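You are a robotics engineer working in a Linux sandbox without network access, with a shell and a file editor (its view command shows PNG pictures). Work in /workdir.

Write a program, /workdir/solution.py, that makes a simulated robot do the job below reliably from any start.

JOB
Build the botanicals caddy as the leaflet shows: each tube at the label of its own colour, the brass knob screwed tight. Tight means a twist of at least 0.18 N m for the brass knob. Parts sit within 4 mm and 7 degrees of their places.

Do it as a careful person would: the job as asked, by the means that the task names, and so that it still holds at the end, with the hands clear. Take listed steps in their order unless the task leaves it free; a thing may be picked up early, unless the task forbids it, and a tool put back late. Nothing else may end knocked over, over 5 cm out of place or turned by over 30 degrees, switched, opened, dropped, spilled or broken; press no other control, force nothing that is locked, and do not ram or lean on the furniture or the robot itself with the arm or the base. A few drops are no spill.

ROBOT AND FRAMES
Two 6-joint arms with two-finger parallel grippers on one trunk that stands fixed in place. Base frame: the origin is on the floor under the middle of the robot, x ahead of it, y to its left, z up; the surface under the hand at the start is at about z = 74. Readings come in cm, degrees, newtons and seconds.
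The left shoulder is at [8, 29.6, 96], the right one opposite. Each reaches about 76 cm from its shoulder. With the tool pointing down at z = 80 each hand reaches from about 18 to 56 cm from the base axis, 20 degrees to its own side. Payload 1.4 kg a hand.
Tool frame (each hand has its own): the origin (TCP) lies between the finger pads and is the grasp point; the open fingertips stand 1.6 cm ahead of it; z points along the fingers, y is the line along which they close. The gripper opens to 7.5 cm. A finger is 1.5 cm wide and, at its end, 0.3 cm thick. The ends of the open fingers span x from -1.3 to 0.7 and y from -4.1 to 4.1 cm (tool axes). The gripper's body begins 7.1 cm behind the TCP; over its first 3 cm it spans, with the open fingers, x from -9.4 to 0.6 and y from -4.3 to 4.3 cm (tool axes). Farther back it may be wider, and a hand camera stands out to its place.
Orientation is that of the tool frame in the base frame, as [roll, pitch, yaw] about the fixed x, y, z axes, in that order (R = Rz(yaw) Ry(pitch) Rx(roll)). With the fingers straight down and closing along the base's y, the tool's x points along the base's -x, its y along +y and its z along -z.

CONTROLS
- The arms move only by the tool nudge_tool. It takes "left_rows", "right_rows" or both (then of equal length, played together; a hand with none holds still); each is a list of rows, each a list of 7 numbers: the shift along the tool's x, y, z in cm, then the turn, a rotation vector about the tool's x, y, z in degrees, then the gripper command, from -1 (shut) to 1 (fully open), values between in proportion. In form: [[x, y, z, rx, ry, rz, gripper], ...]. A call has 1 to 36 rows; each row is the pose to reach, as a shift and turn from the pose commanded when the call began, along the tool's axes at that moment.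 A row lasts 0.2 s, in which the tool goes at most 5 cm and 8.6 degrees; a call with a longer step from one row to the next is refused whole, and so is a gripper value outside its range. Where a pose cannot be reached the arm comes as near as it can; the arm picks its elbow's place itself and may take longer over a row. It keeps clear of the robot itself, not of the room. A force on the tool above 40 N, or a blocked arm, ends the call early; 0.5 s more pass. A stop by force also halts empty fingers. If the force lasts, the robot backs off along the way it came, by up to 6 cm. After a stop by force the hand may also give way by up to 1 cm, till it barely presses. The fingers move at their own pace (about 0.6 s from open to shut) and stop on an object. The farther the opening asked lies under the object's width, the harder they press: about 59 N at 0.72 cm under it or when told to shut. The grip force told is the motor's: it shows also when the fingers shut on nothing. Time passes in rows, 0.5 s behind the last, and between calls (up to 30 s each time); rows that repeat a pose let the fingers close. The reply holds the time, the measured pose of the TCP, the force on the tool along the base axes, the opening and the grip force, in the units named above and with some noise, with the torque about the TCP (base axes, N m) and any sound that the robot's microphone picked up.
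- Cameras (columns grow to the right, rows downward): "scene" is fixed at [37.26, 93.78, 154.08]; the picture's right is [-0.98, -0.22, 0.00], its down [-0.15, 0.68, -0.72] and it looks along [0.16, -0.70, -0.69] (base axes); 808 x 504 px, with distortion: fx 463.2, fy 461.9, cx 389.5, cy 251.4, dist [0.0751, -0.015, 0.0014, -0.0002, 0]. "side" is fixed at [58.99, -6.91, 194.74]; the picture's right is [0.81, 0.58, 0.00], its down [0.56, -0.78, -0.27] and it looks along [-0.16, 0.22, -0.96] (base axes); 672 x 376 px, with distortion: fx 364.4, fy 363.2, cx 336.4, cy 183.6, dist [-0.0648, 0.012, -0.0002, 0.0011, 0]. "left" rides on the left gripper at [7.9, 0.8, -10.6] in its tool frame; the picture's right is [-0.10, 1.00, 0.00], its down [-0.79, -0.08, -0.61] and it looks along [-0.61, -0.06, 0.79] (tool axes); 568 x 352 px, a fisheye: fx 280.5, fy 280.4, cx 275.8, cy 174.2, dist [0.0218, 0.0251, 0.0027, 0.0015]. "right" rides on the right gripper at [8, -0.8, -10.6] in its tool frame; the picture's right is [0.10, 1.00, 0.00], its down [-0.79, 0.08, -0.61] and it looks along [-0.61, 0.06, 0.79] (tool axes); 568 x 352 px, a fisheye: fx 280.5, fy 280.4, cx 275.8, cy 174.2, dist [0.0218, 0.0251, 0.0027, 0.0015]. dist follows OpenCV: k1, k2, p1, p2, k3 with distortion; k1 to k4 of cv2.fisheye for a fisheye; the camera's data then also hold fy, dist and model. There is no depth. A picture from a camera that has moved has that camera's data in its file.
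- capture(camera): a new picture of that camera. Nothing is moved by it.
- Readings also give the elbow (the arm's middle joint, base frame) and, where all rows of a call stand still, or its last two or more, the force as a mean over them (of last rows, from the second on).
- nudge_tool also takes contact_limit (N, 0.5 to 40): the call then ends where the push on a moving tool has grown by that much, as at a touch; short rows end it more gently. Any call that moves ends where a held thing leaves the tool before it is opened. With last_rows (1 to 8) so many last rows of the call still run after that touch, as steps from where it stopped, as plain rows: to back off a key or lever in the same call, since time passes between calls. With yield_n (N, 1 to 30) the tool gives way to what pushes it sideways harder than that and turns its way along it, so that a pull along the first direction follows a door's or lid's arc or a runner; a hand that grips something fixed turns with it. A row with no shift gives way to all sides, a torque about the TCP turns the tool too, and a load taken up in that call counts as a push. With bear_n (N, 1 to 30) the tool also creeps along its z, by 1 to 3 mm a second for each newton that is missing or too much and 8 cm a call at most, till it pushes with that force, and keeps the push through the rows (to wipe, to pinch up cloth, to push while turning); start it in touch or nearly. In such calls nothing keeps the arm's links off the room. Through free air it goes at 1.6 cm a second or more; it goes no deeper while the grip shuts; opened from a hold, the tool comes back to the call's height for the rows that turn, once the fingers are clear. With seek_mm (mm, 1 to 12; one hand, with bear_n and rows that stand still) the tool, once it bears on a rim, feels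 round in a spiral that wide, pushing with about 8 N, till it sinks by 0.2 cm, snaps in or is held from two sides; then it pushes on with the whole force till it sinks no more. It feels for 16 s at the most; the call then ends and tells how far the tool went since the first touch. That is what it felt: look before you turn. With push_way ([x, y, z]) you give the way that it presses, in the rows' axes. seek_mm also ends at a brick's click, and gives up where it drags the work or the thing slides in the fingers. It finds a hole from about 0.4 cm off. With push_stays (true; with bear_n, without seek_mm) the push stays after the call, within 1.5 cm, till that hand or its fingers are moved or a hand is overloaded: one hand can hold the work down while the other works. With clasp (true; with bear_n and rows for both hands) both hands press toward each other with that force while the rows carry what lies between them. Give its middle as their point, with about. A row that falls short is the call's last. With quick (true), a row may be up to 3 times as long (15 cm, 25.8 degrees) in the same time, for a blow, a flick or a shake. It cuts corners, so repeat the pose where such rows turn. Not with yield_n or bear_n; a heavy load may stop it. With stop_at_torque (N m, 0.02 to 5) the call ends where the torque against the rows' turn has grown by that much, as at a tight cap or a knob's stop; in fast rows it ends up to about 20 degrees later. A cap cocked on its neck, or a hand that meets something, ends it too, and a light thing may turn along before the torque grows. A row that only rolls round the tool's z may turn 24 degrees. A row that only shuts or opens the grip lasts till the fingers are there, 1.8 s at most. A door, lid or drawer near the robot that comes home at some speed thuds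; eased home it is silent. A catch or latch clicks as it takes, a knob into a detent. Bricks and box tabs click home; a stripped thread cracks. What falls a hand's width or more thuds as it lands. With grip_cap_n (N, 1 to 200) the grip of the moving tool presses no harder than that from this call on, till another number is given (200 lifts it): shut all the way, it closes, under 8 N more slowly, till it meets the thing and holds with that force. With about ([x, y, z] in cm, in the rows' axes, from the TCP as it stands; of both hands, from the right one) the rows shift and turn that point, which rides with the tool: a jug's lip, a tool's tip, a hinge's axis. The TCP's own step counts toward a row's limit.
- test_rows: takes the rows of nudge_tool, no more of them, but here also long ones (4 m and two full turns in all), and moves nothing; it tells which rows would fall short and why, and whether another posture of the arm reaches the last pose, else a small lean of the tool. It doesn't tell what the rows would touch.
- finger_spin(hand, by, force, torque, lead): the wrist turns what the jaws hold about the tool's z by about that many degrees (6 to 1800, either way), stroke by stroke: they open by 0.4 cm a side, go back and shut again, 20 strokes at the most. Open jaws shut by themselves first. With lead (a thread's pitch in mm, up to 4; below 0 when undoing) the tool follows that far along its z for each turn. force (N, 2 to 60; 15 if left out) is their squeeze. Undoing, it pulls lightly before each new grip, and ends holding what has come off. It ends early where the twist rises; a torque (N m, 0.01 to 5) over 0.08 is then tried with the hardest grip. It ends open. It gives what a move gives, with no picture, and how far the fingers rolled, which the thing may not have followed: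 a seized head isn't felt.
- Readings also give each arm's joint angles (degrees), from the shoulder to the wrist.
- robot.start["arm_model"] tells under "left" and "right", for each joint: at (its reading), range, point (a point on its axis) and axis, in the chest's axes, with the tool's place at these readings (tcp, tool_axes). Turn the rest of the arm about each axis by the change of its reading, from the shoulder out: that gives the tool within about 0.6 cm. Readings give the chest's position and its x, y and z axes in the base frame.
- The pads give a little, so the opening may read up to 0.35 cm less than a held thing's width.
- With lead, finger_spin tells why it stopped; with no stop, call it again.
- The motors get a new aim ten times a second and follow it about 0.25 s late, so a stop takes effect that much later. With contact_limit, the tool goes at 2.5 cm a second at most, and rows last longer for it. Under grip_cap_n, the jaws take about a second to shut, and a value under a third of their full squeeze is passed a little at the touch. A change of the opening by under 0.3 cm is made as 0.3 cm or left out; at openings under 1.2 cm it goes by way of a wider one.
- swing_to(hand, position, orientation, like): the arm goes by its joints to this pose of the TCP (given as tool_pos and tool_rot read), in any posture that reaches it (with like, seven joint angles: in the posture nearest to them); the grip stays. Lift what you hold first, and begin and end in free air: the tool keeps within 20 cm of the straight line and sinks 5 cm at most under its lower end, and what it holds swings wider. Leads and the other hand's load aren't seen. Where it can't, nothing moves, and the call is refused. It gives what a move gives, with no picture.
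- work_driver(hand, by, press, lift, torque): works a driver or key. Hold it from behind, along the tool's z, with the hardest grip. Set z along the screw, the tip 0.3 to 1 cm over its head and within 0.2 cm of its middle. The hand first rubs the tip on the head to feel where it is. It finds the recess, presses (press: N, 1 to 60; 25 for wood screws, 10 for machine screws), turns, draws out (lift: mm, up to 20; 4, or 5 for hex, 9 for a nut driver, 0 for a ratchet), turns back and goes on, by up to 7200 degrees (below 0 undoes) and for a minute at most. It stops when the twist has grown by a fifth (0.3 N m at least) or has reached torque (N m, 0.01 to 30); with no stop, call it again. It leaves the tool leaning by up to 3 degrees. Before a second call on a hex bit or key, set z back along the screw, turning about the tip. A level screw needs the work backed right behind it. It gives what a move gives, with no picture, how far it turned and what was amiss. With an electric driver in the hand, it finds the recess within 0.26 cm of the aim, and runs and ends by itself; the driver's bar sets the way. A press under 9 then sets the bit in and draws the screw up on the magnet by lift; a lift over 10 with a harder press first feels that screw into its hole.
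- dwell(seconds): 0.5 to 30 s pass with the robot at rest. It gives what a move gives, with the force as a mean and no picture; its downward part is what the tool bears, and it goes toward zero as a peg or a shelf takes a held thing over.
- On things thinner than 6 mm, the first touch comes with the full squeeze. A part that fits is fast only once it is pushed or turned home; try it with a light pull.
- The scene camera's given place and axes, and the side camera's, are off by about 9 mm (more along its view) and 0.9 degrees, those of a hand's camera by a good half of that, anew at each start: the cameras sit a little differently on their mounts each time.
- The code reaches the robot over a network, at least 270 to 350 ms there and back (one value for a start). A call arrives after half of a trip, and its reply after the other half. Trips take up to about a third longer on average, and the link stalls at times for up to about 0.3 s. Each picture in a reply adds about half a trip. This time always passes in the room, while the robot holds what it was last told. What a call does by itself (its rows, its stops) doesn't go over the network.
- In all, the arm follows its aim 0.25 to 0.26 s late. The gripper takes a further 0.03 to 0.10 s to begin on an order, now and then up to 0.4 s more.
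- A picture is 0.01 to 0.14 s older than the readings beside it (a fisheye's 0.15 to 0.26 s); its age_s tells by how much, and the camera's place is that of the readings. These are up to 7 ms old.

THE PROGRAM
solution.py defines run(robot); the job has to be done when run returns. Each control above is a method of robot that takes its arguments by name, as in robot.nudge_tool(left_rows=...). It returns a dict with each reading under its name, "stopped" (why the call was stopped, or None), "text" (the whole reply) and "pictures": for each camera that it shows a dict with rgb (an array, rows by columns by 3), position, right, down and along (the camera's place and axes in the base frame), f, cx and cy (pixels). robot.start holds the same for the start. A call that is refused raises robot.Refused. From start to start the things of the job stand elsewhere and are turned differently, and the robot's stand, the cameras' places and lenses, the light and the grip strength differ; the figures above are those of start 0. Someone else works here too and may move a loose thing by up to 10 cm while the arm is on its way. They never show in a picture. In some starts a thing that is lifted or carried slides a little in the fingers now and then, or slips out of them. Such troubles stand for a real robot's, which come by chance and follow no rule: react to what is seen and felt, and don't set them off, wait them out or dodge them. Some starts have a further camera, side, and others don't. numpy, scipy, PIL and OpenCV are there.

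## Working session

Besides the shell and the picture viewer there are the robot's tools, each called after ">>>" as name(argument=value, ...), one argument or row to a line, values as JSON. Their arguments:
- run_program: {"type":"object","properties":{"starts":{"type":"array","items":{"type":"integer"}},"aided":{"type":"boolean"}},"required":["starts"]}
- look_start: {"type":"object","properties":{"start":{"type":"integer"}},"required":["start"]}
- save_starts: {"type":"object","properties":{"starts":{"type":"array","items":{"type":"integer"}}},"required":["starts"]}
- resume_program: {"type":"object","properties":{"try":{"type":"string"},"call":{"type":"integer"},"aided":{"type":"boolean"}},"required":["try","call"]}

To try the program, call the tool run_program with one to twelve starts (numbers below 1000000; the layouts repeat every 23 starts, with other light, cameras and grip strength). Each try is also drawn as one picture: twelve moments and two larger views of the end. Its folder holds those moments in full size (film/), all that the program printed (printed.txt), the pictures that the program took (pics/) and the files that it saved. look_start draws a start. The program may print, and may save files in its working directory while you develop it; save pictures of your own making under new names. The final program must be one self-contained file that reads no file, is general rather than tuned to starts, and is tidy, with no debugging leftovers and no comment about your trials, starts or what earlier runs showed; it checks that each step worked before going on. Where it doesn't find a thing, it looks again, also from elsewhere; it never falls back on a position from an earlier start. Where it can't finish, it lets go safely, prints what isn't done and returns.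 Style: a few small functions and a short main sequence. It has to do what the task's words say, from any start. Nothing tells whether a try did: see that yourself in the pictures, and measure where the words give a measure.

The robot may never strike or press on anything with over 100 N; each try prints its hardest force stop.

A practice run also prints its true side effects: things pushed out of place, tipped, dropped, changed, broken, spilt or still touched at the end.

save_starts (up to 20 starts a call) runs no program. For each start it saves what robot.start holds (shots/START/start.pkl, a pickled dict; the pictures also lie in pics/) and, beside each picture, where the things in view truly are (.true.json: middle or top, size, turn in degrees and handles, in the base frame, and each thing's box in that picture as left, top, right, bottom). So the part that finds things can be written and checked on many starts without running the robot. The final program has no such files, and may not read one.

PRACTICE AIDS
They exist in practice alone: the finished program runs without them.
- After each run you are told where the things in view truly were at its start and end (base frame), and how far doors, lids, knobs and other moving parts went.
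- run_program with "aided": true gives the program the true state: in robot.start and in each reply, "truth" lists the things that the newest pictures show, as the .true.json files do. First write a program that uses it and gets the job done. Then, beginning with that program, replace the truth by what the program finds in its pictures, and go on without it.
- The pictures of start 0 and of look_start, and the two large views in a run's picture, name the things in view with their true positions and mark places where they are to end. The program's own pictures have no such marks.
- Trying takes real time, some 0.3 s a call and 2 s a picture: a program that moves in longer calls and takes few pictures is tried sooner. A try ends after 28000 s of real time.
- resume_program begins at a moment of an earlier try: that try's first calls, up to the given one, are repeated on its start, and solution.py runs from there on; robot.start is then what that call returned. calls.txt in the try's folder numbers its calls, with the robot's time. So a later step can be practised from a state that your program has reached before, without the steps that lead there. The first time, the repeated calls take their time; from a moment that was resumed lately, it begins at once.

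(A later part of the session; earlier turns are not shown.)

```bash
cd /workdir; cat src/c_arm.py src/d_vision.py
```

```text
# ---------------------------------------------------------------- the arms

LINKS = ((Z, shift(2, 0, 0)), (Y, shift(z=26.4)), (Y, shift(z=25.22)),
         (Y, shift(z=7.4)), (X, shift()), (Z, shift(4.4, 0, 16.65)))
JOINT_RANGE = np.array([(-140, -80, 14, -70, -82, -112), (140, 112, 150, 97, 82, 112)])
PAD = shift(-0.2, 0, 0.5)
OPEN = 7.5
CRUISE = TABLE + 16.5
FRICTION = np.array([0.3, 0.7, 0.55, 0.4, 0.35, 0.25])
# How far a joint may be from its reading: a fixed offset, sag per metre of lever,
# play with its last direction, and a rest that changes from pose to pose.
JOINT_DOUBT = np.array([(0.6, 0.7, 0.7, 2.2, 2.2, 2.6), (0.0, 1.0, 0.7, 2.5, 2.0, 0.5),
                        (0.15, 0.02, 0.02, 0.05, 0.06, 0.06), (0.03, 0.04, 0.04, 0.12, 0.12, 0.12)])
SHOULDER_DOUBT = (0.6, 0.5, 0.25, 0.25, 0.6, 0)


def box(xs, ys, zs):
    return [(x, y, z) for x in xs for y in ys for z in zs]


@cache
def hand_blocks(width):
    """Corners of convex blocks that cover a hand: finger ends and roots, body, wrist, camera."""
    tip, waist = box((0.6, -0.6), (0, 0.3), [1.6]), box((0.6, -2.9), (0, 0.7), [-1.3])
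    end = tip + box([-1.9], (0, 0.3), [0]) + waist
    root = waist + box((0.6, -3.0), (0, 2.8), [-6.3]) + box((0.6, -6.6), (0, 1.0), [-7.1])
    fingers = [np.add(block, (0, width / 2, 0)) * (1, side, 1) for block in (end, root) for side in (1, -1)]
    return fingers + [np.array(block) for block in (
        box((-9.4, 0.8), (-4.5, 4.5), (-7.1, -13)), box((-8.5, 0.5), (-5, 5), (-13, -26)),
        box((0, 9.2), (-2.5, 2.5), (-9.8, -12.3)))]


@cache
def hand_faces(width):
    return [ConvexHull(block).equations for block in hand_blocks(width)]


def hand_gaps(points, width):
    """How far points, given in the tool's axes, are from the hand."""
    return np.min([(faces[:, :3] @ points.T + faces[:, 3:]).max(0) for faces in hand_faces(width)], 0)


def chain(joints):
    """The poses of an arm's links, from its shoulder out to the tool."""
    poses = [np.eye(4)]
    for (axis, link), angle in zip(LINKS, joints):
        poses.append(poses[-1] @ turn(axis, angle) @ link)
    return poses


def solve(pose):
    """The joint angles that give the tool this pose from the shoulder."""
    wrist = (pose @ inv(LINKS[5][1]))[:3, 3]
    plane = turn(Z, -bearing(wrist))[:3, :3]
    wrist, axes = plane @ wrist, plane @ pose[:3, :3]
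    pitch = np.arctan2(axes[X, Z], axes[Z, Z]) % (2 * np.pi)
    upper, fore, last = (link[Z, 3] for _, link in LINKS[1:4])
    reach = wrist[Z] + 1j * (wrist[X] - LINKS[0][1][X, 3]) - last * np.exp(1j * pitch)
    elbow = np.arccos(np.clip((abs(reach) ** 2 - upper ** 2 - fore ** 2) / (2 * upper * fore), -1, 1))
    lean = np.angle(reach / (upper + fore * np.exp(1j * elbow)))
    return np.degrees([np.arctan2(plane[X, Y], plane[X, X]), lean, elbow, pitch - lean - elbow,
                       -np.arcsin(axes[Y, Z].clip(-1, 1)), np.arctan2(axes[Y, X], axes[Y, Y])])


class Arm:
    def __init__(self, robot, side, belief):
        self.robot, self.side, self.belief = robot, side, belief
        self.outward = 1 if side == "left" else -1
        self.shoulder = np.add(robot.start["chest position"], (6, 30 * self.outward, 0))
        self.mount = Frame(belief, shift(*self.shoulder), SHOULDER_DOUBT)
        self.slot = belief.add(JOINT_DOUBT.ravel())
        self.joints, self.way = None, np.zeros(6)
        self.lag = np.array([-FRICTION, FRICTION])
        self.read(robot.start)
        self.command, self.opening = self.joints, OPEN
        self.hold, self.load = Frame(belief, PAD, parent=self), None
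        self.balks = []  # postures in which the present step has failed

    def read(self, reply):
        pose = shift(*reply[self.side + "_tool_pos"])
        pose[:3, :3] = Rotation.from_euler("xyz", reply[self.side + "_tool_rot"], degrees=True).as_matrix()
        joints = solve(inv(self.mount.anchor) @ pose)
        if self.joints is not None:
            moved = joints - self.joints
            self.way = np.clip(self.way + moved / 0.2, -1, 1)
            keep = np.exp(-norm(moved) / 40)
            self.belief.fade(self.slot[-6:], keep, JOINT_DOUBT[-1] * np.sqrt(1 - keep ** 2))
        self.joints, self.width, self.reply = joints, reply[self.side + "_width"], reply
        poses = chain(joints)
        weight = carry(poses[-1], (-3, 0, -10))
        self.levers = np.array([np.cross(weight - pose[:3, 3], (0, 0, -0.01)) @ pose[:3, axis]
                                for pose, (axis, _) in zip(poses, LINKS)])

    def slots(self):
        return np.r_[self.slot, self.mount.slot]

    def faults(self, errors):
        """By how much the joints truly stand off their readings."""
        causes = [np.ones(6), self.levers - (0, 0.35, 0.2, 0, 0, 0), self.way, np.ones(6)]
        return (errors[self.slot].reshape(-1, 6) * causes).sum(0)

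    def pose(self, errors=None):
        errors = self.belief.mean if errors is None else errors
        return self.mount.pose(errors) @ chain(self.joints + self.faults(errors))[-1]

    def angles(self, pose):
        """The joints' readings at which the tool truly has this pose."""
        return solve(inv(self.mount.pose()) @ pose) - self.faults(self.belief.mean)

    def hides(self, eye, points):
        """Which of the points lie behind this hand, leaving out its camera."""
        local = inv(self.pose())
        points, eye = carry(local, points), carry(local, eye)
        hidden = np.zeros(len(points), bool)
        for faces in hand_faces(self.width)[:-1]:
            gap = points @ faces[:, :3].T + faces[:, 3] - 0.15
            rate = (eye - points) @ faces[:, :3].T + 1e-9
            enter = np.where(rate < 0, -gap / rate, 0).max(1)
            hidden |= enter < np.where(rate > 0, -gap / rate, 1).min(1)
        return hidden

    def twist(self):
        """The torque on the tool about the vertical, in N m."""
        return self.reply[self.side + "_moment"][Z]

    def send(self, commands, **options):
        """Play joint commands, a row each, and tell whether all of them ran."""
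        for first in range(0, len(commands), 36):
            batch, back = commands[first:first + 36], inv(chain(self.command)[-1])
            rows = [[*to_step(back @ chain(row)[-1]), 2 * self.opening / OPEN - 1] for row in batch]
            self.read(self.robot.nudge_tool(**{self.side + "_rows": np.array(rows).tolist()}, **options))
            cut = self.reply["stopped"] or "out of reach" in self.reply["text"]
            self.command = self.joints if cut else batch[-1]
            if self.load and self.width < 1.5:
                raise Trouble(f"the {self.load.name} is not in the fingers")
            if cut:
                return False
        return True

    def drive(self, aims, free=True, **options):
        """Bring the joints to these readings, leading each by the lag that friction gives it.

        The lags are learnt from moves that end in free air.
        """
        last, lead, way, commands = self.joints, self.command - self.joints, np.zeros(6), []
        for aim in aims:
            moving = abs(aim - last) > 0.05
            way, last = np.where(moving, aim - last, way), np.where(moving, aim, last)
            lead = lead + (np.select([way < 0, way > 0], self.lag, lead) - lead).clip(-1, 1)
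            commands.append(last + lead)
        done = self.send(commands, **options)
        if done and free:
            seen = (self.command - self.joints).clip(-2.5, 2.5)
            self.lag += 0.85 * (seen - self.lag) * [way < 0, way > 0]
        return done

    def follow(self, poses, **options):
        return self.drive([self.angles(pose) for pose in poses], **options)

    def move(self, goal, pace=1.0, **options):
        return self.follow(between(self.pose(), goal, pace), **options)

    def trim(self, frame, spot, within=0.05):
        """Bring a frame that rides on the hand over a spot, with the wrist alone, which moves finest."""
        for _ in range(4):
            miss = (spot - frame.pose()[:3, 3])[:2]
            if norm(miss) < within:
                break
            sweeps = [np.cross(pose[:3, axis], frame.pose()[:3, 3] - self.shoulder - pose[:3, 3])[:2]
                      for pose, axis in zip(chain(self.joints)[3:], (Y, X))]
            change = np.degrees(np.linalg.lstsq(np.transpose(sweeps), miss, rcond=0.1)[0]).clip(-2, 2)
            self.drive([self.joints + np.r_[0, 0, 0, change, 0]] * 2)

    def grip(self, opening):
        self.opening = opening
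        self.send([self.command])

    def take(self, part):
        """Shut the fingers on the part. The pads centre it and square it to themselves."""
        held = inv(self.pose() @ PAD) @ part.pose() @ shift(z=part.shape.grip)
        held[Y, 3] = 0
        squaring = to_pose(np.r_[0, 0, 0, np.degrees(np.cross(held[:3, Z], held[:3, Z] * (1, 0, 1)))])
        self.hold.put(PAD, (0.12, 0.02, 0.12, 0.7, 1.0, 1.0), self)
        part.put(squaring @ held @ shift(z=-part.shape.grip), parent=self.hold)
        self.load, self.origin = part, part.pose()
        self.grip(0)

    def grasp(self):
        """The tool's pose in the axes of the part that it holds."""
        return inv(self.load.pose()) @ self.pose()

    def overhead(self, pose):
        """The pose lifted till hand and load pass over everything, tipped up if that is out of reach."""
        corners = np.vstack(hand_blocks(self.width))
        if self.load:
            corners = np.r_[corners, carry(inv(self.pose()), self.load.skin())]
        heading = turn(Z, bearing(pose[:3, 3] - self.shoulder))
        for tip in range(0, 25, 3):
            high = pose.copy()
            high[:3, :3] = (heading @ turn(Y, -tip) @ heading.T @ pose)[:3, :3]
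            high[Z, 3] += max(CRUISE - carry(high, corners)[:, Z].min(), 0)
            joints = self.angles(high)
            if joints[2] > 24 and joints[3] < 92:
                break
        return high

    def standoff(self, pose):
        """How far the hand in this pose is from the robot's shoulder and from the beam under it."""
        corners = carry(pose, np.vstack(hand_blocks(OPEN))) - self.shoulder
        return min(abs(flat(corners)).min() - 8.5, np.maximum(corners[:, X] - 11.3, corners[:, Z] + 10).min())

    def travel(self, goal):
        """Go up, across and down to the goal."""
        stops = [self.pose(), self.overhead(self.pose()), self.overhead(goal), goal]
        poses = [pose for a, b in zip(stops, stops[1:]) for pose in between(a, b, 2.5)]
        if not self.follow([shift(x=max(-self.standoff(pose), 0)) @ pose for pose in poses]):
            raise Trouble(f"the {self.side} arm was stopped on its way")

    def strain(self, pose, width, obstacles, rise=0):
        """What a pose and a rise from it cost: little where easy and clear, infinity where impossible."""
        if rise:
            return self.strain(pose, width, obstacles) + self.strain(shift(z=rise) @ pose, width, obstacles)
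        joints = self.angles(pose)
        if (joints < JOINT_RANGE[0]).any() or (joints > JOINT_RANGE[1]).any():
            return np.inf
        room = min(hand_gaps(carry(inv(pose), obstacles), width).min(), self.standoff(pose),
                   carry(pose, np.vstack(hand_blocks(width)))[:, Z].min() - TABLE)
        if room < 0.1:
            return np.inf
        elbow = max(50 - joints[2], joints[2] - 125, 0)
        return (norm([elbow / 15, joints[4] / 40, joints[5] / 60, max(1.3 - room, 0) / 0.3]) ** 2
                + sum(4 * np.exp(-(norm(joints - balk) / 30) ** 2) for balk in self.balks))


# ---------------------------------------------------------------- seeing

TABLE_TOP = np.arange(16, 86, 0.4)[:, None] + 1j * np.arange(-56, 68, 0.4)
STIFFNESS = 0.15  # matched edges that an error of one standard deviation has to gain
SEEN = 0.28  # the share of its edges that a part has to show
CHANCE = np.random.default_rng(0)


def sample(field, pixels):
    pixels = np.atleast_2d(pixels).astype(np.complex64)
    return cv2.remap(field, pixels.real.copy(), pixels.imag.copy(), cv2.INTER_LINEAR)


def twists(frame):
    """How a frame shifts and turns, in the base frame, with each of the errors."""
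    errors, back = frame.belief.mean, inv(frame.pose())
    columns = np.zeros((6, len(errors)))
    for index in frame.slots():
        change = frame.pose(errors + 1e-4 * (np.arange(len(errors)) == index)) @ back * 1e4
        columns[:, index] = change[(0, 1, 2, 2, 0, 1), (3, 3, 3, 1, 2, 0)]
    return columns


class View:
    """One picture. Pixels are complex numbers: column + 1j * row."""

    def __init__(self, camera, picture):
        self.camera, self.lens = camera, picture
        self.image = cv2.GaussianBlur(np.asarray(picture["rgb"], np.float32), (0, 0), 0.6)
        slope = (cv2.Sobel(self.image, -1, 1, 0) + 1j * cv2.Sobel(self.image, -1, 0, 1)) / 8
        tensor = (slope ** 2).sum(2)
        tensor /= abs(tensor) + 12 + 4 * np.median(abs(tensor))
        self.grain = np.dstack([tensor.real, tensor.imag])
        table = self.pixels(raised(TABLE_TOP[::8, ::8].ravel(), TABLE))
        shades = sample(self.image, table[self.shows(table)] if self.shows(table).any() else table)[0] + 1
        plain = np.ptp(shades, axis=1) / shades.max(1) + 0.5 * (abs(shades[:, 1] - 150) > 75)
        self.grey = np.median(shades[plain <= max(plain.min(), 0.25)], 0)
        self.hsv = cv2.cvtColor(self.image / self.grey, cv2.COLOR_RGB2HSV)
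        self.hsv[..., 0] = (self.hsv[..., 0] + 180) % 360 - 180

    def pixels(self, points):
        points = carry(inv(self.camera.pose()), points)
        lens, k, spot = self.lens, np.r_[self.lens.get("dist", ()), np.zeros(5)], flat(points) + 1e-9
        angle = np.arctan2(abs(spot), points[..., Z])
        if lens.get("model") == "fisheye":
            spot *= angle * np.polyval([*k[3::-1], 1], np.minimum(angle, 1.3) ** 2) / abs(spot)
        else:
            spot *= np.tan(np.minimum(angle, 1.4)) / abs(spot)
            square, skew = np.minimum(abs(spot) ** 2, 2), k[3] + 1j * k[2]
            spot *= np.polyval([k[4], k[1], k[0], 1], square) + 2 * (spot * skew.conjugate()).real
            spot += skew * square
        return spot.real * lens["f"] + lens["cx"] + 1j * (spot.imag * lens.get("fy", lens["f"]) + lens["cy"])

    def tinted(self, colour, points, fade=1.0):
        """Whether the picture has this colour, perhaps faded, at each of these points, from 0 to 1."""
        low, high = np.multiply(COLOURS[colour][::2], (1, fade, fade ** 3)), COLOURS[colour][1::2]
        return sample(np.float32(((self.hsv >= low) & (self.hsv <= high)).all(2)), self.pixels(points))

    def shows(self, pixels):
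        rows, columns = self.image.shape[:2]
        return (abs(pixels.real - columns / 2) < columns / 2 - 5) & (abs(pixels.imag - rows / 2) < rows / 2 - 5)

    def trace(self, outline):
        """An outline's pixels, its pieces' extents, and how the pixels move as it shifts and turns."""
        points, extents = outline[:, :3], outline[:, 3:]
        pixels, *nudged = self.pixels(points + 0.01 * np.eye(4, 3, -1)[:, None])
        slopes = (nudged - pixels).T * 100
        return pixels, (slopes * extents).sum(1), np.c_[slopes, np.cross(points, slopes)]

    def match(self, pixels, normals, blur=0.5):
        """How well the picture's edges run along each of these pixels, from -1 to 1."""
        return (flat(sample(cv2.GaussianBlur(self.grain, (0, 0), blur), pixels)) / normals ** 2).real

    def search(self, pixels, normals, motion, weights):
        """The likeliest step, in standard deviations of each motion, that lays the pixels on edges."""
        some = slice(0, None, len(pixels) // 300 + 1)
        pixels, normals, motion, weights = pixels[some], normals[some], motion[some], weights[some] * some.step
        _, sizes, modes = np.linalg.svd(np.r_[motion.real, motion.imag] / np.sqrt(len(pixels)), False)
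        sizes, modes, best = sizes[:8] + 1e-3, modes[:8], np.zeros((1, 8))
        radius = sizes[0]
        while radius > 0.45:
            count, blur = 3000 if radius > 4 else 600, max(radius / 5, 0.7)
            spread = np.minimum(radius / sizes, 1)
            tries = best[np.arange(count) % len(best)] * np.sqrt(1 - spread ** 4)
            tries = np.r_[best, tries + CHANCE.normal(0, 1.4 * spread, tries.shape)]
            score = self.match(pixels + tries @ (modes @ motion.T), normals, blur) @ weights * np.hypot(1, blur)
            best = tries[np.argsort(STIFFNESS * (tries ** 2).sum(1) - score)[:40]]
            radius *= 0.65
        return best[0] @ modes

    def edges(self, pixels, normals, reach):
        """How far along each normal the next clear edge lies, and whether there is one."""
        steps = np.arange(-reach - 1, reach + 1.1, 0.25)
        strip = sample(self.image, pixels[:, None] + normals[:, None] * steps)
        slope, steps = norm(strip[:, 6:] - strip[:, :-6], axis=2), steps[4:-4]
        before, here, after = slope[:, :-2], slope[:, 1:-1], slope[:, 2:]
        peaks = np.where((here >= before) & (here > after) & (here > 7), here / (1 + (2 * steps / reach) ** 2), 0)
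        pick = np.arange(len(pixels)), peaks.argmax(1)
        fine = (before - after)[pick] / np.minimum((before - 2 * here + after)[pick], -1e-6) / 8
        return steps[pick[1]] + fine.clip(-0.2, 0.2), peaks[pick] > 0
```

```bash
cd /workdir; cat src/e_world.py src/z_dev.py
```

```text
# How a part may shift and turn unseen: on the table, in the fingers, in its seat, out of its seat.
NUDGE = np.array([0.5, 0.5, 0, 0, 0, 2.5])
SLIDE = np.array([0.6, 0.12, 0.6, 1.25, 6, 1.25])
WOBBLE = np.array([0.03, 0.03, 0, 0.2, 0.2, 1.5])
JOLT = np.array([0.5, 0.5, 0.5, 4, 4, 2.5])
SWIVEL = 8  # how far the plate may turn on the rod, leaning the tubes with it
HOLDER_FLOOR, HOLDER_TOP = 0.6, 2.6


class World:
    """The arms, cameras and parts, and the looking that keeps the belief about them true."""

    def __init__(self, robot):
        self.robot, self.belief = robot, Belief()
        self.arms = {side: Arm(robot, side, self.belief) for side in ("left", "right")}
        self.cameras = {}
        for name, picture in robot.start["pictures"].items():
            pose, arm = shift(*picture["position"]), self.arms.get(name)
            axes = np.transpose([picture["right"], picture["down"], picture["along"]])
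            pose[:3, :3] = Rotation.from_matrix(axes).as_matrix()
            if arm:
                self.cameras[name] = Frame(self.belief, inv(arm.pose()) @ pose, np.full(6, 0.5), arm)
            else:
                self.cameras[name] = Frame(self.belief, pose, (1.0, 1.0, 1.5, 0.9, 0.9, 0.9))
        self.base = Part(self.belief, "base", BASE, "marble")
        self.plate = Part(self.belief, "guide plate", PLATE, "bamboo")
        self.sleeves = [Part(self.belief, "sleeve", SLEEVE, "walnut") for _ in range(2)]
        self.tubes = [Part(self.belief, colour + " tube", TUBE, colour) for colour in LABELS]
        self.knob = Part(self.belief, "knob", KNOB, "brass")
        self.parts = [self.base, self.plate, *self.tubes, *self.sleeves, self.knob]
        self.holders = []  # points on the holders that the tubes come in

    def other(self, arm):
        return self.arms["right" if arm.side == "left" else "left"]

    def known(self):
        return [part for part in self.parts if part.located()]

    def riders(self, part):
        return [other for other in self.known() if other.parent is part]

    def capture(self, *names):
        """Let the arms settle, read both, and take a picture with each of these cameras."""
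        reply = self.robot.dwell(seconds=0.5)
        for arm in self.arms.values():
            arm.read(reply)
        return [View(self.cameras[name], self.robot.capture(camera=name)["pictures"][name]) for name in names]

    def capture_all(self):
        return self.capture(*sorted(self.cameras, key=lambda name: name in self.arms))

    def in_sight(self, view, points):
        eye, clear = view.camera.pose()[:3, 3], view.shows(view.pixels(points))
        for thing in [*self.arms.values(), *self.known()]:
            clear[clear] = ~thing.hides(eye, points[clear])
        return clear

    def outline(self, view, parts):
        """The visible edges of these parts, and for each point the number of its part."""
        edges = [part.outline((inv(part.pose()) @ view.camera.pose())[:3, 3]) for part in parts]
        owners = np.repeat(range(len(parts)), [len(rows) for rows in edges])
        edges = np.vstack([np.c_[carry(part.pose(), rows[:, :3]), rows[:, 3:] @ part.pose()[:3, :3].T]
                           for part, rows in zip(parts, edges)])
        clear = self.in_sight(view, edges[:, :3]) | isinstance(parts[0], Fingers)
        return edges[clear], owners[clear]

    def paint(self, view, part):
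        """How far the part shows its own colour where it is thought to be, from 0 to 1."""
        if part not in self.parts[1:] or part.parent not in (None, self.base):
            return 1
        radius, bottom, top = part.shape.drums[part.shape.painted]
        middle = (bottom + top) / 2
        spots = circle(4, top) if radius > RING else np.r_[circle(0.6 * radius, top), circle(radius, middle)]
        spots, centre = carry(part.pose(), spots[:, :3]), carry(part.pose(), (0, 0, middle))
        spots = spots[self.in_sight(view, spots)]
        return min(3 * view.tinted(part.colour, 0.7 * spots + 0.3 * centre, 0.7).mean(), 1) if len(spots) > 3 else 0.7

    def fit(self, view, parts):
        """Fit the parts together to the view; the belief takes the fit in only where it is good.

        Tells the share of their edges that match and the weight of that evidence, or zeros.
        """
        prior, cov = self.belief.state
        sizes, modes = np.linalg.eigh(cov)
        root = (modes * np.sqrt(abs(sizes)))[:, sizes > 1e-8]
        effects = (np.array([twists(part) for part in parts]) - twists(view.camera)) @ root
        for reach in (None, 3.5, 2.5, 2.0, 1.5):
            outline, owners = self.outline(view, parts)
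            if len(outline) < 15:
                break
            pixels, extents, motion = view.trace(outline)
            normals, scale = 1j * np.exp(1j * np.angle(extents)), abs(motion[:, :3]).mean(1)
            weights = abs(extents) / np.sqrt(40 + np.bincount(owners, abs(extents)))[owners]
            motion = np.vstack([motion[owners == index] @ effect for index, effect in enumerate(effects)])
            if reach is None:
                step = view.search(pixels, normals, motion, weights)
            else:
                offsets, found = view.edges(pixels, normals, reach)
                slopes = (motion / normals[:, None]).real
                trust = weights * found / (1 + (2.5 * offsets / reach) ** 2) / (0.4 + 0.02 * scale) ** 2
                spread = inv(np.eye(len(step)) + slopes.T * trust @ slopes)
                step = spread @ (slopes.T * trust) @ (offsets + slopes @ step)
            self.belief.mean = prior + root @ step
        else:
            evidence = view.match(pixels, normals)[0] @ weights * self.paint(view, parts[0]) - STIFFNESS * step @ step
            if evidence >= SEEN * weights.sum() + 0.5:
                self.belief.cov = root @ spread @ root.T
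                return evidence / weights.sum(), evidence
        self.belief.mean = prior
        return 0, 0

    def loosen(self, part, share):
        """Allow for so much of the ways in which a part and what sits on it may have moved."""
        if part.parent is None:
            part.doubt(share * part.level(NUDGE))
        elif part.parent is self.base:
            part.doubt(share * JOLT)
        else:
            part.parent.doubt(share * SLIDE)
        swivel = np.zeros(len(self.belief.mean))
        for rider in self.riders(part):
            rider.doubt(WOBBLE)
            swivel[rider.slot[3:]] = np.r_[-rider.anchor[:2, 3] / RING, rider is self.plate] @ rider.anchor[:3, :3]
        self.belief.cov = self.belief.cov + np.outer(swivel, swivel) * (share * SWIVEL) ** 2

    def track(self, views, part):
        """Follow a part and what sits on it, still or shifted a little, and tell whether it is seen."""
        before, tries = self.belief.state, []
        for share, handicap, order in ((0.04, 0, 1), (1, 2, 1), (1, 2, -1))[:len(views) + 1]:
            self.belief.state = before
            self.loosen(part, share)
            if evidence := sum(self.fit(view, [part, *self.riders(part)])[1] for view in views[::order]):
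                tries.append((evidence - handicap, self.belief.state))
        _, self.belief.state = max(tries, key=lambda entry: entry[0], default=(0, before))
        return bool(tries)

    def look(self, cameras, *parts):
        """Take pictures and follow these parts in them."""
        views = self.capture(*cameras)
        for part in parts:
            if not self.track(views, part):
                raise Trouble(f"the {part.name} is not where it should be")
        return views

    def ground(self, part):
        """The height of what the part may rest on, all over the table."""
        heights = np.full(TABLE_TOP.shape, TABLE)
        for disc in (self.base, self.plate):
            if part.last is not None and not part.shape.hole and disc.located():
                (radius, _, top), centre = disc.shape.drums[0], disc.pose()[:3, 3]
                heights[abs(TABLE_TOP - flat(centre)) < radius] = centre[Z] + top
        return heights

    def patches(self, views, part, height):
        """Votes and places of the lone patches of the part's colour, so high over the ground."""
        radius, level, votes = part.shape.drums[part.shape.painted][0], raised(TABLE_TOP, self.ground(part) + height), 0
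        steps = np.arange(-int(2.5 * radius + 8), int(2.5 * radius + 9)) * 0.4
        beyond = abs(steps[:, None] + 1j * steps) - radius
        inside, around = (np.float32(zone) / zone.sum() for zone in (beyond < 0, abs(beyond - 2.2) < 1))
        for view in views:
            patch = view.tinted(part.colour, level)
            lone = (cv2.filter2D(patch, -1, inside) - 1.8 * cv2.filter2D(patch, -1, around)).clip(0, 1)
            votes += lone * (1 if part.shape is TUBE else cv2.filter2D(view.tinted("grey", level), -1, around) ** 2)
        if part.last is not None:
            votes *= np.exp(-abs(TABLE_TOP - flat(part.last[:, 3])) / 60)
        for _ in range(6):
            peak = np.unravel_index(votes.argmax(), votes.shape)
            if votes[peak] > 0.08:
                yield votes[peak], level[peak]
            votes[abs(TABLE_TOP - TABLE_TOP[peak]) < radius + 1] = 0

    def guesses(self, views, part):
        """Votes, pose, doubt and parent for each way that the part may rest; once lost, it may have fallen."""
        marker, lift = (self.plate, STACK[1]) if self.plate.parent is part else (part, 0)
        radius, bottom, top = marker.shape.drums[marker.shape.painted]
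        mark, fallen = lift + (bottom + top) / 2, part.last is not None and part is not self.base
        sigma = np.array((2, 2, 0.05, 0.05, 0.05, 18) if part.shape.hole else (0.6, 0.6, 0.05, 0.3, 0.3, 12))
        sigma += fallen * JOLT * (0, 0, 1, 1, 1, 0)
        postures = [(mark + HOLDER_FLOOR * (part.shape is TUBE), 0, [0 if part.last is None else bearing(part.last[:, X])])]
        if fallen and not part.shape.hole:
            postures.append((radius, 90, range(90, 270 if part.shape is SLEEVE else 450, 30)))
        if fallen and part is self.knob:
            postures.append((2 * part.middle[Z] - mark, 180, [0]))
        for height, pitch, headings in postures:
            for votes, spot in self.patches(views, marker, height):
                for heading in headings:
                    yield votes, shift(*spot) @ turn(Z, heading) @ turn(Y, pitch) @ shift(z=-mark), sigma, None
        if fallen and part.seat is not None and self.base.located():
            yield 0.5, part.seat, sigma * (0.1, 0.1, 0.5, 0.5, 0.5, 1), self.base

    def crowded(self, part):
        """Whether the part would stand on the table where another one does."""
        middle = carry(part.pose(), part.middle)
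        return part.skin()[:, Z].min() < TABLE + 1.2 and any(
            abs(flat(carry(other.pose(), other.middle) - middle)) < other.shape.drums[0][0] + 0.7
            for other in self.known() if other is not part and other.parent is None)

    def find(self, views, part):
        """Look for the part all over the table; it counts as found where two views show it."""
        part.lose()
        before, best = self.belief.state, (1.0, None, None, self.belief.state)
        pivot = np.eye(6)
        pivot[(X, Y), (4, 3)] = np.radians((-part.shape.grip, part.shape.grip))
        for votes, guess, sigma, parent in list(self.guesses(views, part)):
            self.belief.state = before
            part.put(guess, parent=parent)
            part.doubt(part.level(sigma))
            self.belief.mix(part.slot, pivot)
            matches = [match for view in views if (match := self.fit(view, [part])[0])]
            if len(matches) > 1 and sum(matches) + votes > best[0] and (parent or not self.crowded(part)):
                best = sum(matches) + votes, guess, parent, self.belief.state
        _, part.anchor, part.parent, self.belief.state = best
        if part is self.base and part.anchor is not None and not self.read_labels(views):
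            part.anchor = None

    def read_labels(self, views):
        """Turn the base's axes so that its wells lie at the labels in their order, if these are clear."""
        strip = np.add.outer((8.1, 8.55, 9.0), 1j * np.linspace(-2, 2, 9)).ravel()
        spots = carry(self.base.pose(), raised(np.outer(WELLS / RING, strip).ravel(), BASE_TOP))
        tints = 0
        for view in views:
            hue, depth, _ = cv2.cvtColor(sample(view.image, view.pixels(spots)) / view.grey, cv2.COLOR_RGB2HSV)[0].T
            tints += (np.exp(1j * np.radians(hue)) * depth * self.in_sight(view, spots)).reshape(len(WELLS), -1).mean(1)
        wanted = np.exp(1j * np.radians([np.mean(COLOURS[colour][:2]) for colour in LABELS]))
        votes = [np.vdot(wanted - wanted.mean(), np.roll(tints, -step)).real for step in range(len(WELLS))]
        self.base.renumber(np.argmax(votes))
        return max(votes) > 1.3 * sorted(votes)[-2] + 0.1

    def obstacles(self, arm, *but):
        """Points on everything that this arm has to keep clear of, with room around the other hand."""
        around = np.array(box(range(-12, 13, 2), range(-10, 11, 2), range(-28, 5, 2)))
        around = around[abs(hand_gaps(around, OPEN) - 1.5) < 1]
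        parts = [part.skin() for part in self.known() if part not in but]
        return np.vstack([carry(self.other(arm).pose(), around), *parts, *self.holders])




# ================================================================ development logging
import pickle, sys, time, traceback
np.set_printoptions(suppress=True, precision=2, linewidth=200)
class Dev:
    out = None; ops = []; world = None; truth = []; t = 0; n = 0; replies = []; m = []; drop = 0; rng = np.random.default_rng(); dropped = {}
def log(*a): print('%4d %6.1f' % (Dev.n, Dev.t), *a, file=Dev.out, flush=True)
def stack():
    f = sys._getframe(2); L = []
    while f and f.f_code.co_name != 'run':
        if not f.f_code.co_name.startswith(('_', '<')) and f.f_code.co_name not in ('drive', 'follow', 'send', 'install'): L.append(f.f_code.co_name)
        f = f.f_back
    return '/'.join(L[::-1])
class Spy:
    def __init__(s, r): s.r = r; s.start = r.start; s.Refused = r.Refused
    def __getattr__(s, name):
        def _call(**kw):
            if name == 'nudge_tool' and stack().endswith('set_down/travel'):
                side = [k for k in kw if k.endswith('rows')][0]; p = Dev.world.arms[side[:-5]].load; R = kw[side]
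                if Dev.rng.random() < DROP.get(p.name.split()[-1], 0) and not Dev.dropped.get(p) and len(R) > 8:
                    k = Dev.rng.integers(1, len(R) - 3); Dev.dropped[p] = Dev.drop = 1; log('INJECTED DROP', p.name, k, len(R))
                    kw[side] = (R[:k] + [r[:6] + [0.3] for r in R[k:k + 3]] + [R[k + 2][:6] + [-1]])[:36]
            o = getattr(s.r, name)(**kw); Dev.n += 1; Dev.t = o.get('t', Dev.t)
            if Dev.drop: o['stopped'] = 'injected'; Dev.drop = 0
            if name == 'capture': note_truth(o)
            else: Dev.replies.append(o)
            return o
        return _call
DROP = {}
def note_truth(o):
    new = o.get('truth') or []
    Dev.truth = new + [t for t in Dev.truth if not any(t['name'] == u['name'] for u in new)]
def true_of(part):
    key = {'base': 'caddy base', 'guide plate': 'guide plate', 'knob': 'brass knob'}.get(part.name) or ('walnut sleeve' if 'sleeve' in part.name else part.colour + '-capped')
    c = carry(part.pose(), (0, 0, {'knob': 3.55}.get(part.name, part.shape.drums[-1][2]) / 2))
    L = [t for t in Dev.truth if key in t['name']]
    return c, (min(L, key=lambda t: norm(c - t['centre'])) if L else None)
def describe(part):
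    if part not in Dev.world.known(): return 'unknown'
    c, t = true_of(part); P = part.pose(); s = 'at %s tilt %.1f' % (c, np.degrees(np.arccos(min(P[2, 2], 1))))
    if t:
        e = c - t['centre']; b = Dev.world.base
        if part is not b and b.anchor is not None and true_of(b)[1]: e = e - true_of(b)[0] + true_of(b)[1]['centre']
        s += ' | err %s tt %s' % (e, t.get('tilt'))
        if part.shape.hole: s += ' yawerr %.1f' % ((bearing(P[:3, 0]) - t['yaw'] + 90 + SECTOR / 2) % SECTOR - SECTOR / 2)
    return s
_send = Arm.send
def _logged_send(self, commands, **kw):
    Dev.replies = []; where = stack(); aim = getattr(self, 'aim', None); self.aim = None
    try: return _send(self, commands, **kw)
    finally:
        o = self.reply; h = self.side
        e = '' if aim is None else 'miss %s q %s' % (chain(self.joints)[-1][:3, 3] - chain(aim)[-1][:3, 3], (self.joints - aim).round(1))
        log(h[0], where, len(commands), self.pose()[:3, 3].round(1), e, 'F', o[h + '_force'], o[h + '_moment'], 'w', o[h + '_width'])
        ex = [l for r in Dev.replies for l in r['text'].split('\n') if not l.startswith(('t:', 'left_', 'right_', 'chest')) and 'joints allow a turn' not in l and l.strip()]
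        if ex or o['stopped']: log('   !!', o['stopped'], ex)
Arm.send = _logged_send
_drive = Arm.drive
def _logged_drive(self, aims, *a, **kw):
    self.aim = aims[-1]; return _drive(self, aims, *a, **kw)
Arm.drive = _logged_drive
_fit = World.fit
def _logged_fit(self, view, parts, *a, **kw):
    m = _fit(self, view, parts, *a, **kw); Dev.m.append('%.0f' % (100 * m[0])); return m
World.fit = _logged_fit
_track = World.track
def _logged_track(self, views, part, *a, **kw):
    Dev.ops.append(('track', self.parts.index(part), stack()))
    Dev.m = []; ok = _track(self, views, part, *a, **kw); log('   track', part.name, 'ok' if ok else 'LOST', ' '.join(Dev.m), describe(part)); return ok
World.track = _logged_track
_find = World.find
def _logged_find(self, views, part, *a, **kw):
    Dev.ops.append(('find', self.parts.index(part)))
    def find(): return _find(self, views, part, *a, **kw)
    ok = find(); log('   find', part.name, describe(part)); return ok
World.find = _logged_find
_capture = World.capture
def _logged_capture(self, *names):
    V = _capture(self, *names); Dev.ops.append(('capture', [(k, dict(v.lens, rgb=None)) for k, v in zip(names, V)], Dev.truth, Dev.n)); return V
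World.capture = _logged_capture
_read = Arm.read
def _logged_read(self, r):
    if self.joints is not None: Dev.ops.append(('read', self.side, {k: v for k, v in r.items() if k.startswith(self.side)}))
    _read(self, r)
Arm.read = _logged_read
_take = Arm.take
def _logged_take(self, part): Dev.ops.append(('grab', self.side, Dev.world.parts.index(part))); _take(self, part)
Arm.take = _logged_take
def _logged_put(self, anchor, sigma=np.zeros(6), parent=None):
    if not stack().endswith(('find', 'take')) and 'find' not in stack(): Dev.ops.append(('put', Dev.world.parts.index(self), anchor, sigma, parent is not None))
    Frame.put(self, anchor, sigma, parent)
Part.put = _logged_put
_init = World.__init__
def _logged_init(self, robot): Dev.world = self; _init(self, robot)
World.__init__ = _logged_init
_plan = plan
def plan(arm, part, *a, **kw):
    r = _plan(arm, part, *a, **kw)
    if 'urgency' in stack(): return r
    log('PLAN', arm.side, part.name, 'cost %.1f' % r[0], '' if r[1] is None else 'tilt %.0f' % np.degrees(np.arctan2(-r[1][2, 0], -r[1][2, 2]))); return r
def _trouble(self, *a): log('TROUBLE', *a)
Trouble.__init__ = _trouble
_run = run
def run(robot):
    Dev.out = open('log.txt', 'w'); Dev.ops = []; Dev.truth = []; Dev.n = 0; note_truth(robot.start); t0 = time.process_time()
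    try: _run(Spy(robot))
    except Exception: log(traceback.format_exc()); print(traceback.format_exc()[-100:])
    finally:
        log('END cpu %.0f' % (time.process_time() - t0))
        pickle.dump((robot.start, Dev.ops), open('ops.pkl', 'wb'))
```

```bash
cd /workdir; cat src/f_job.py
```

```text
# ---------------------------------------------------------------- looking around

# Places for a hand to look from: ahead of, outward from and above its shoulder, heading, tilt.
LOOKOUTS = ((22, 2, 1, -12, 12), (26, -8, 6, -15, 32), (20, -10, -2, -35, 0), (26, 14, 4, 5, 24))
# Places to see the caddy from: heading, tilt, distance from the rod, height over the table.
BEARINGS = ((35, 25, 20, 24), (10, 40, 14, 19), (75, 20, 10, 24), (35, 35, 6, 19))
WATCH = (68, 35, 18, 18.5)


def cheapest(entries):
    return min(entries, key=lambda entry: entry[0])


def hand_pose(heading, tilt):
    """The tool with its pads at the origin, tilted from straight down toward the heading."""
    return turn(Z, heading) @ turn(Y, 180 - tilt) @ inv(PAD)


def go_lookout(arm, place=LOOKOUTS[0]):
    ahead, out, above, heading, tilt = place
    spot = arm.shoulder + (ahead, out * arm.outward, above)
    arm.travel(arm.overhead(shift(*spot) @ hand_pose(heading * arm.outward, tilt)))


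def go_watch(world, arm, place=WATCH):
    heading, tilt, distance, height = place
    spot = shift(*world.base.pose()[:3, 3]) @ turn(Z, -heading * arm.outward) @ shift(-distance, 0, height)
    goal = arm.overhead(spot @ hand_pose(0, tilt))
    if norm((goal - arm.pose())[:, 3]) > 2:
        arm.opening = OPEN
        arm.travel(goal)


def require(*parts):
    for part in parts:
        if not part.located():
            raise Trouble(f"the {part.name} is nowhere to be seen")


def survey(world, parts):
    """Check that these parts are where they were, and look from several places for those that aren't."""
    for place in LOOKOUTS:
        for arm in world.arms.values():
            go_lookout(arm, place)
        views = world.capture_all()
        for part in parts:
            if not (part.located() and world.track(views, part)):
                world.find(views, part)
        if all(part.located() for part in parts):
            return


def inspect(world, part):
    """Tell from near by how the part lies."""
    spot = carry(part.pose(), part.middle)
    arm = min(world.arms.values(), key=lambda arm: norm(spot - arm.shoulder))
    obstacles, ahead = world.obstacles(arm), shift(*spot) @ turn(Z, bearing(spot - arm.shoulder))
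    poses = [(height + tilt / 10, ahead @ turn(Z, heading) @ shift(-3, 0, height) @ hand_pose(0, tilt))
             for heading, tilt, height in box(range(-60, 61, 30), (10, 30, 50), (6, 10, 14, 18))]
    cost, pose = cheapest((price + arm.strain(pose, OPEN, obstacles, 3), pose) for price, pose in poses)
    if cost < np.inf:
        arm.opening = OPEN
        arm.travel(pose)
        arm.balks.append(arm.joints)
        world.find(world.capture_all(), part)


def take_bearing(world, arm, place):
    """Look at the base from one more place, to learn the errors of the arm and its camera."""
    require(world.base)
    go_watch(world, arm, place)
    world.look([arm.side], world.base)


def take_stock(world):
    survey(world, world.parts)
    require(world.base, *world.sleeves)
    world.holders = [circle(radius, TABLE + HOLDER_TOP, flat(tube.pose()[:, 3]))[::3, :3]
                     for tube in world.tubes if tube.located() for radius in (1.5, 2.8)]


def get_bearings(world):
    for side, arm in world.arms.items():
        view = View(world.cameras[side], world.robot.start["pictures"][side])
        world.fit(view, [Fingers(world.belief, np.eye(4), parent=arm)])
    survey(world, [world.base])
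    for arm in world.arms.values():
        for place in BEARINGS:
            persist(world, world.base, take_bearing, arm, place)
        go_lookout(arm)
    persist(world, world.base, take_stock)


def recover(world, part):
    """Find out what has changed since a step with this part failed."""
    for arm in world.arms.values():
        arm.balks.append(arm.joints)
        if arm.load and arm.width < 1.5:
            arm.load.lose()
            arm.load = None
            arm.grip(OPEN)
    held = [arm.load for arm in world.arms.values()]
    survey(world, [other for other in world.parts if (other is part or not other.parent) and other not in held])
    if part.located() and not part.parent and not part.shape.hole:
        inspect(world, part)


def persist(world, part, step, *details):
    """Do a step with a part; where it fails, look around and try again."""
    for arm in world.arms.values():
        arm.balks.clear()
    for attempt in range(10):
        try:
            if attempt:
                recover(world, part)
            return step(world, *details)
        except (Trouble, world.robot.Refused) as trouble:
            print(f"Looking again: {trouble}.")
    raise Trouble(f"there is no getting on with the {part.name}")


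# ---------------------------------------------------------------- choosing grasps

Goal = namedtuple("Goal", "pose rise price")


def grasps(part):
    """Ways to hold the part, in its own axes, each with a price; fingertips alone hold worst."""
    return sorted(((price + min(abs(tilt - 35) / 20, 3) ** 2, phase @ shift(-back, 0, part.shape.grip + up) @ hand_pose(0, tilt))
                   for price, back, up in ((0, 0, 0), (15, 0.5, 0.2), (40, 0.45, 0.75))
                   for tilt in (*range(0, 71, 5), 90, 115, 140, -140, -115, -90, -60)
                   for phase in SPINS[:len(SPINS) // len(part.spins)]), key=lambda entry: entry[0])


def seats(world, _arm, part):
    """The poses in which the part fits its place."""
    seat = world.base.pose() @ part.seat
    return [Goal(seat @ spin, part.mouths[0][1] + 1, 0) for spin in part.spins]


def rests(world, arm, part):
    """Poses on the freest spot of the table from which the part is easy to take."""
    spots = flat(arm.shoulder) + np.outer((36, 42), np.exp(1j * arm.outward * np.radians(range(-50, 21, 5)))).ravel()
    spot = spots[abs(spots[:, None] - flat(world.obstacles(arm, part))).min(1).argmax()]
    upright = shift(spot.real, spot.imag, TABLE)
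    across = upright @ turn(Z, bearing(upright[:3, 3] - arm.shoulder)) @ shift(z=part.girth / 2)
    lying = [across @ turn(Z, side) @ turn(Y, 90) @ turn(Z, roll) @ shift(*-part.middle)
             for side in (100, -100) for roll in (0, 180) if not part.shape.hole]
    return [Goal(upright @ spin, 3, 0) for spin in SPINS] + [Goal(pose, 3, 20) for pose in lying]


def best_goal(arm, part, grasp, goals, obstacles):
    return cheapest((price + arm.strain(pose @ grasp, part.girth + 1, obstacles, rise), pose) for pose, rise, price in goals)


def plan(arm, part, goals, obstacles):
    """The cost of the best grasp for both taking the part and bringing it to a goal, and that grasp."""
    start, best = part.pose(), (np.inf, None)
    for price, grasp in grasps(part):
        if price < best[0]:
            cost, spin = cheapest((price + arm.strain(start @ spin @ grasp, part.girth + 2.2, obstacles, 3), spin)
                                  for spin in part.spins)
            if cost < best[0]:
                best = cheapest([best, (cost + best_goal(arm, part, grasp, goals, obstacles)[0], spin @ grasp)])
    return best


def destination(world, arm, goals):
    """The easiest pose of this kind for the held part, or None."""
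    part = arm.load
    cost, pose = best_goal(arm, part, arm.grasp(), goals(world, arm, part), world.obstacles(arm, part))
    return pose if cost < np.inf else None


def urgency(world, arm, tube, tubes):
    """How much harder this tube would be to put in last than now; the far wells go first."""
    if not tube.located():
        return -np.inf
    goals, others = seats(world, arm, tube), [other.skin(world.base.pose() @ other.seat) for other in tubes if other is not tube]
    last = plan(arm, tube, goals, np.vstack([world.obstacles(arm, *tubes), *others]))[0]
    now = plan(arm, tube, goals, world.obstacles(arm, tube))[0]
    return min(last, 200) - now + norm(goals[0].pose[:3, 3] - arm.shoulder)


# ---------------------------------------------------------------- moving the parts

PROBES = [shift(*reach * turn(Z, 137 * step)[:3, X]) for step, reach in enumerate((0, 0, 0.2, 0.2, 0.2, 0.3, 0.3, 0.3))]


def pick_up(world, arm, part, grasp):
    """Close in on the part, looking on the way, take it and draw it out."""
    arm.opening = part.girth + 2.2
    arm.travel(shift(z=4) @ part.pose() @ grasp @ shift(z=-2.5))
    world.look([arm.side], part)
    arm.move(shift(z=1.5) @ part.pose() @ grasp)
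    world.look([arm.side], part)
    if not arm.move(part.pose() @ grasp, 0.4):
        raise Trouble(f"the hand doesn't get to the {part.name}")
    arm.trim(arm.hold, (part.pose() @ grasp @ PAD)[:3, 3], 0.15)
    way_out = (part.pose() if part.pose()[Z, Z] > 0.8 else np.eye(4))[:3, Z] * (6 if part.parent else 3)
    arm.take(part)
    arm.move(shift(*way_out) @ arm.pose(), 0.5)


def fetch(world, first, part):
    """Pick the part up with an arm that can seat it, or else move it at least; tell which arm."""
    for goals in (seats, rests):
        for arm in (first, world.other(first)):
            go_watch(world, world.other(arm))
            cost, grasp = plan(arm, part, goals(world, arm, part), world.obstacles(arm, part))
            if cost < np.inf:
                pick_up(world, arm, part, grasp)
                return arm
    raise Trouble(f"the {part.name} is out of reach")


def lower(arm, goal, height, pace, **options):
    """Move the held part to this height above the goal."""
    arm.move(shift(z=height) @ goal @ arm.grasp(), pace, **options)


def let_go(arm, anchor, parent=None):
    part, arm.load = arm.load, None
    arm.grip(part.girth + 1)
    arm.hold.put(PAD, parent=arm)
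    part.put(anchor, (0.1, 0.1, 0.2, 1.5, 1.5, 2), parent)
    arm.move(shift(z=3) @ arm.pose(), 0.7)


def park(world, arm):
    """Put the held part on the table, to be taken with a better grasp."""
    goal = destination(world, arm, rests)
    if goal is None:
        goal = arm.origin
    arm.travel(shift(z=3) @ goal @ arm.grasp())
    lower(arm, goal, -0.1, 0.3, free=False)
    let_go(arm, goal)


def aim(guide, seat):
    """Where a seat lies as this part of the caddy has it."""
    return guide.pose() @ (inv(guide.anchor) if guide.parent else np.eye(4)) @ seat


def caught(part, goal, mouth):
    return (part.pose() - goal)[Z, 3] > mouth - 0.45


def stir(arm, goal, height):
    """Work a part that has caught on the rod's end back inward, since a blocked push slides it outward."""
    outward, time = flat(goal[:3, 3] - arm.shoulder), np.linspace(0, 1, 25)[1:]
    pull = -0.6 * outward / abs(outward) - flat((arm.load.pose() - goal)[:, 3])
    spots = pull * time + 0.25 * np.sin(np.pi * time) * np.exp(6j * np.pi * time)
    arm.follow([shift(*spot) @ goal @ arm.grasp() for spot in raised(spots, height)], free=False)


def enter(world, arm, seat, probe):
    """Lower the held part through its mouths and tell whether it went in; if not, lift it clear again."""
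    part = arm.load
    guide, top = part.mouths[0]
    lower(arm, aim(guide, seat), top + 1.0, 0.6)
    world.look(world.arms, world.base, part)
    for guide, mouth in part.mouths:
        goal = probe @ aim(guide, seat)
        lower(arm, goal, mouth + 0.4, 0.3)
        arm.trim(part, goal[:3, 3], 0.05 if mouth == top else 0.1)
        lower(arm, goal, mouth - 1.4, 0.2, free=False)
        if part.shape is not TUBE and caught(part, goal, mouth):
            stir(arm, goal, mouth - 1.4)
        for view in world.look(world.arms, world.base):
            world.fit(view, [part])
        if caught(part, goal, mouth):
            lower(arm, goal, top + 1.8, 0.5, free=False)
            return False
    return True


def set_down(world, arm):
    """Carry the held part to the caddy, put it in its seat and let go."""
    part = arm.load
    if (goal := destination(world, arm, seats)) is not None:
        go_watch(world, world.other(arm))
        arm.travel(arm.overhead(goal @ arm.grasp()))
        world.look(world.arms, world.base, part)
    if (goal := destination(world, arm, seats)) is None:
        park(world, arm)
        raise Trouble(f"the {part.name} needs another grasp")
    seat = inv(world.base.pose()) @ goal
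    if not any(enter(world, arm, seat, probe) for probe in PROBES):
        raise Trouble(f"the {part.name} doesn't go in")
    lower(arm, world.base.pose() @ seat, 0, 0.6, free=False)
    let_go(arm, seat, world.base)
    world.look(world.arms, world.base, part)


def in_place(world, part):
    """Whether the part is seen upright and all the way down in its seat."""
    if part.parent is not world.base or not part.located():
        return False
    off = inv(world.base.pose() @ part.anchor) @ part.pose()
    x, y, z = carry(off, part.middle) - part.middle
    return np.hypot(x, y) < 0.4 and z < 0.45 and off[Z, Z] > np.cos(np.radians(6))


def install(world, arm, part):
    require(world.base, part)
    if not in_place(world, part):
        holders = [hand for hand in world.arms.values() if hand.load]
        set_down(world, holders[0] if holders else fetch(world, arm, part))
    if not in_place(world, part):
        raise Trouble(f"the {part.name} doesn't sit right")


# ---------------------------------------------------------------- the knob

PITCH = 0.125
TIGHT = 0.35  # N m as read, which leaves more than the 0.18 asked for beyond the joints' friction


def widest_swing(world, arm):
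    """The tilt and the run of headings, clockwise, with which the hand can turn the knob farthest."""
    obstacles, best = world.obstacles(arm, world.knob), (0, [])
    obstacles = obstacles[abs(flat(obstacles - world.base.pose()[:3, 3])) > 2]
    centre = shift(*carry(world.base.pose(), (0, 0, THREAD_START + KNOB.grip)))
    for tilt in range(20, 66, 5):
        run = []
        for heading in bearing(centre[:3, 3] - arm.shoulder) + np.arange(55, -56, -5):
            easy = arm.strain(centre @ hand_pose(heading, tilt), world.knob.girth + 1.8, obstacles) < 4
            run = run + [heading] if easy else []
            best = max(best, (tilt, run), key=lambda swing: len(swing[1]))
    if len(best[1]) < 6:
        raise Trouble("there is no room to turn the knob")
    return best


def stroke(arm, knob, swing):
    """Turn the knob through the swing unless it withstands the first bit; tell the angle, or else 0."""
    arm.move(swing[0])
    arm.trim(arm.hold, (swing[0] @ PAD)[:3, 3], 0.25)
    arm.grip(0)
    held, start = abs(arm.width - knob.girth) < 0.4, arm.pose()
    pressed = [shift(z=-0.1) @ pose for pose in swing]
    begun = held and arm.follow(pressed[:4], free=False)
    firm = arm.twist() > TIGHT
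    if begun and not firm:
        arm.follow(pressed[4:], free=False, stop_at_torque=TIGHT - 0.1)
    angle = abs(to_step(arm.pose() @ inv(start))[-1])
    arm.grip(knob.girth + 1.8)
    if not held:
        raise Trouble("the fingers missed the knob")
    return 0 if firm else angle


def tighten(world, arm):
    """Put the knob on and screw it down till it withstands two fresh grips in a row."""
    knob, angles = world.knob, []
    install(world, arm, knob)
    go_lookout(world.other(arm))
    tilt, headings = widest_swing(world, arm)
    arm.opening = knob.girth + 1.8
    arm.travel(shift(*carry(knob.pose(), (0, 0, KNOB.grip + 3))) @ hand_pose(headings[0], tilt))
    while angles[-2:] != [0, 0]:
        if len(angles) > 60:
            raise Trouble("the knob doesn't get tight")
        if len(angles) % 6 == 0:
            world.look([arm.side], world.base)
        centre = shift(*carry(world.base.pose() @ knob.anchor, (0, 0, KNOB.grip)))
        angles.append(stroke(arm, knob, [centre @ hand_pose(heading, tilt) for heading in headings]))
        height = max(knob.anchor[Z, 3] - PITCH * angles[-1] / 360, STACK[3])
        knob.put(shift(z=height), (0.03, 0.03, 0.2, 0.3, 0.3, 0), world.base)
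    arm.move(shift(z=3) @ arm.pose())
    world.look([arm.side], world.base)
    if (inv(world.base.pose()) @ knob.pose())[Z, 3] > STACK[3] + 0.4:
        raise Trouble("the knob isn't screwed home")


# ---------------------------------------------------------------- the job

def stack_rod(world, arm):
    far, near = sorted(world.sleeves, key=lambda part: -norm(part.pose()[:3, 3] - arm.shoulder))
    for part, height in zip((far, world.plate, near), STACK):
        part.assign(shift(z=height), (world.base, ROD_TOP))
        persist(world, part, install, arm, part)


def fill_wells(world, arm):
    """Put each tube in at its label, and again if a later one has upset it."""
    for tube, well in zip(world.tubes, WELLS):
        tube.assign(shift(well.real, well.imag, WELL_FLOOR),
                    (world.plate, STACK[1] + PLATE.drums[0][2]), (world.base, BASE_TOP))
    go_watch(world, world.other(arm))
    for _ in range(len(WELLS) + 4):
        if tubes := [tube for tube in world.tubes if not in_place(world, tube)]:
            tube = max(tubes, key=lambda tube: urgency(world, arm, tube, tubes))
            persist(world, tube, install, arm, tube)


def fasten(world, arm):
    world.knob.assign(shift(z=THREAD_START), (world.base, ROD_TOP))
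    persist(world, world.knob, tighten, arm)


def withdraw(world, arm):
    """Put down what the hand still holds, and take the hand away."""
    try:
        if arm.load and arm.width > 1.5:
            park(world, arm)
        arm.load = None
        go_lookout(arm)
    except (Trouble, world.robot.Refused) as trouble:
        print(f"While withdrawing: {trouble}.")


def run(robot):
    world, undone = World(robot), ["tightening"]
    left, right = world.arms.values()
    try:
        get_bearings(world)
        stack_rod(world, left)
        fill_wells(world, right)
        fasten(world, left)
        undone.clear()
    except (Trouble, robot.Refused) as trouble:
        print(f"Stopping: {trouble}.")
    withdraw(world, left)
    withdraw(world, right)
    undone = [part.name for part in world.parts[1:] if not in_place(world, part)] + undone
    print(f"Not done: {', '.join(undone)}." if undone else "The caddy is built and its knob is tight.")
```

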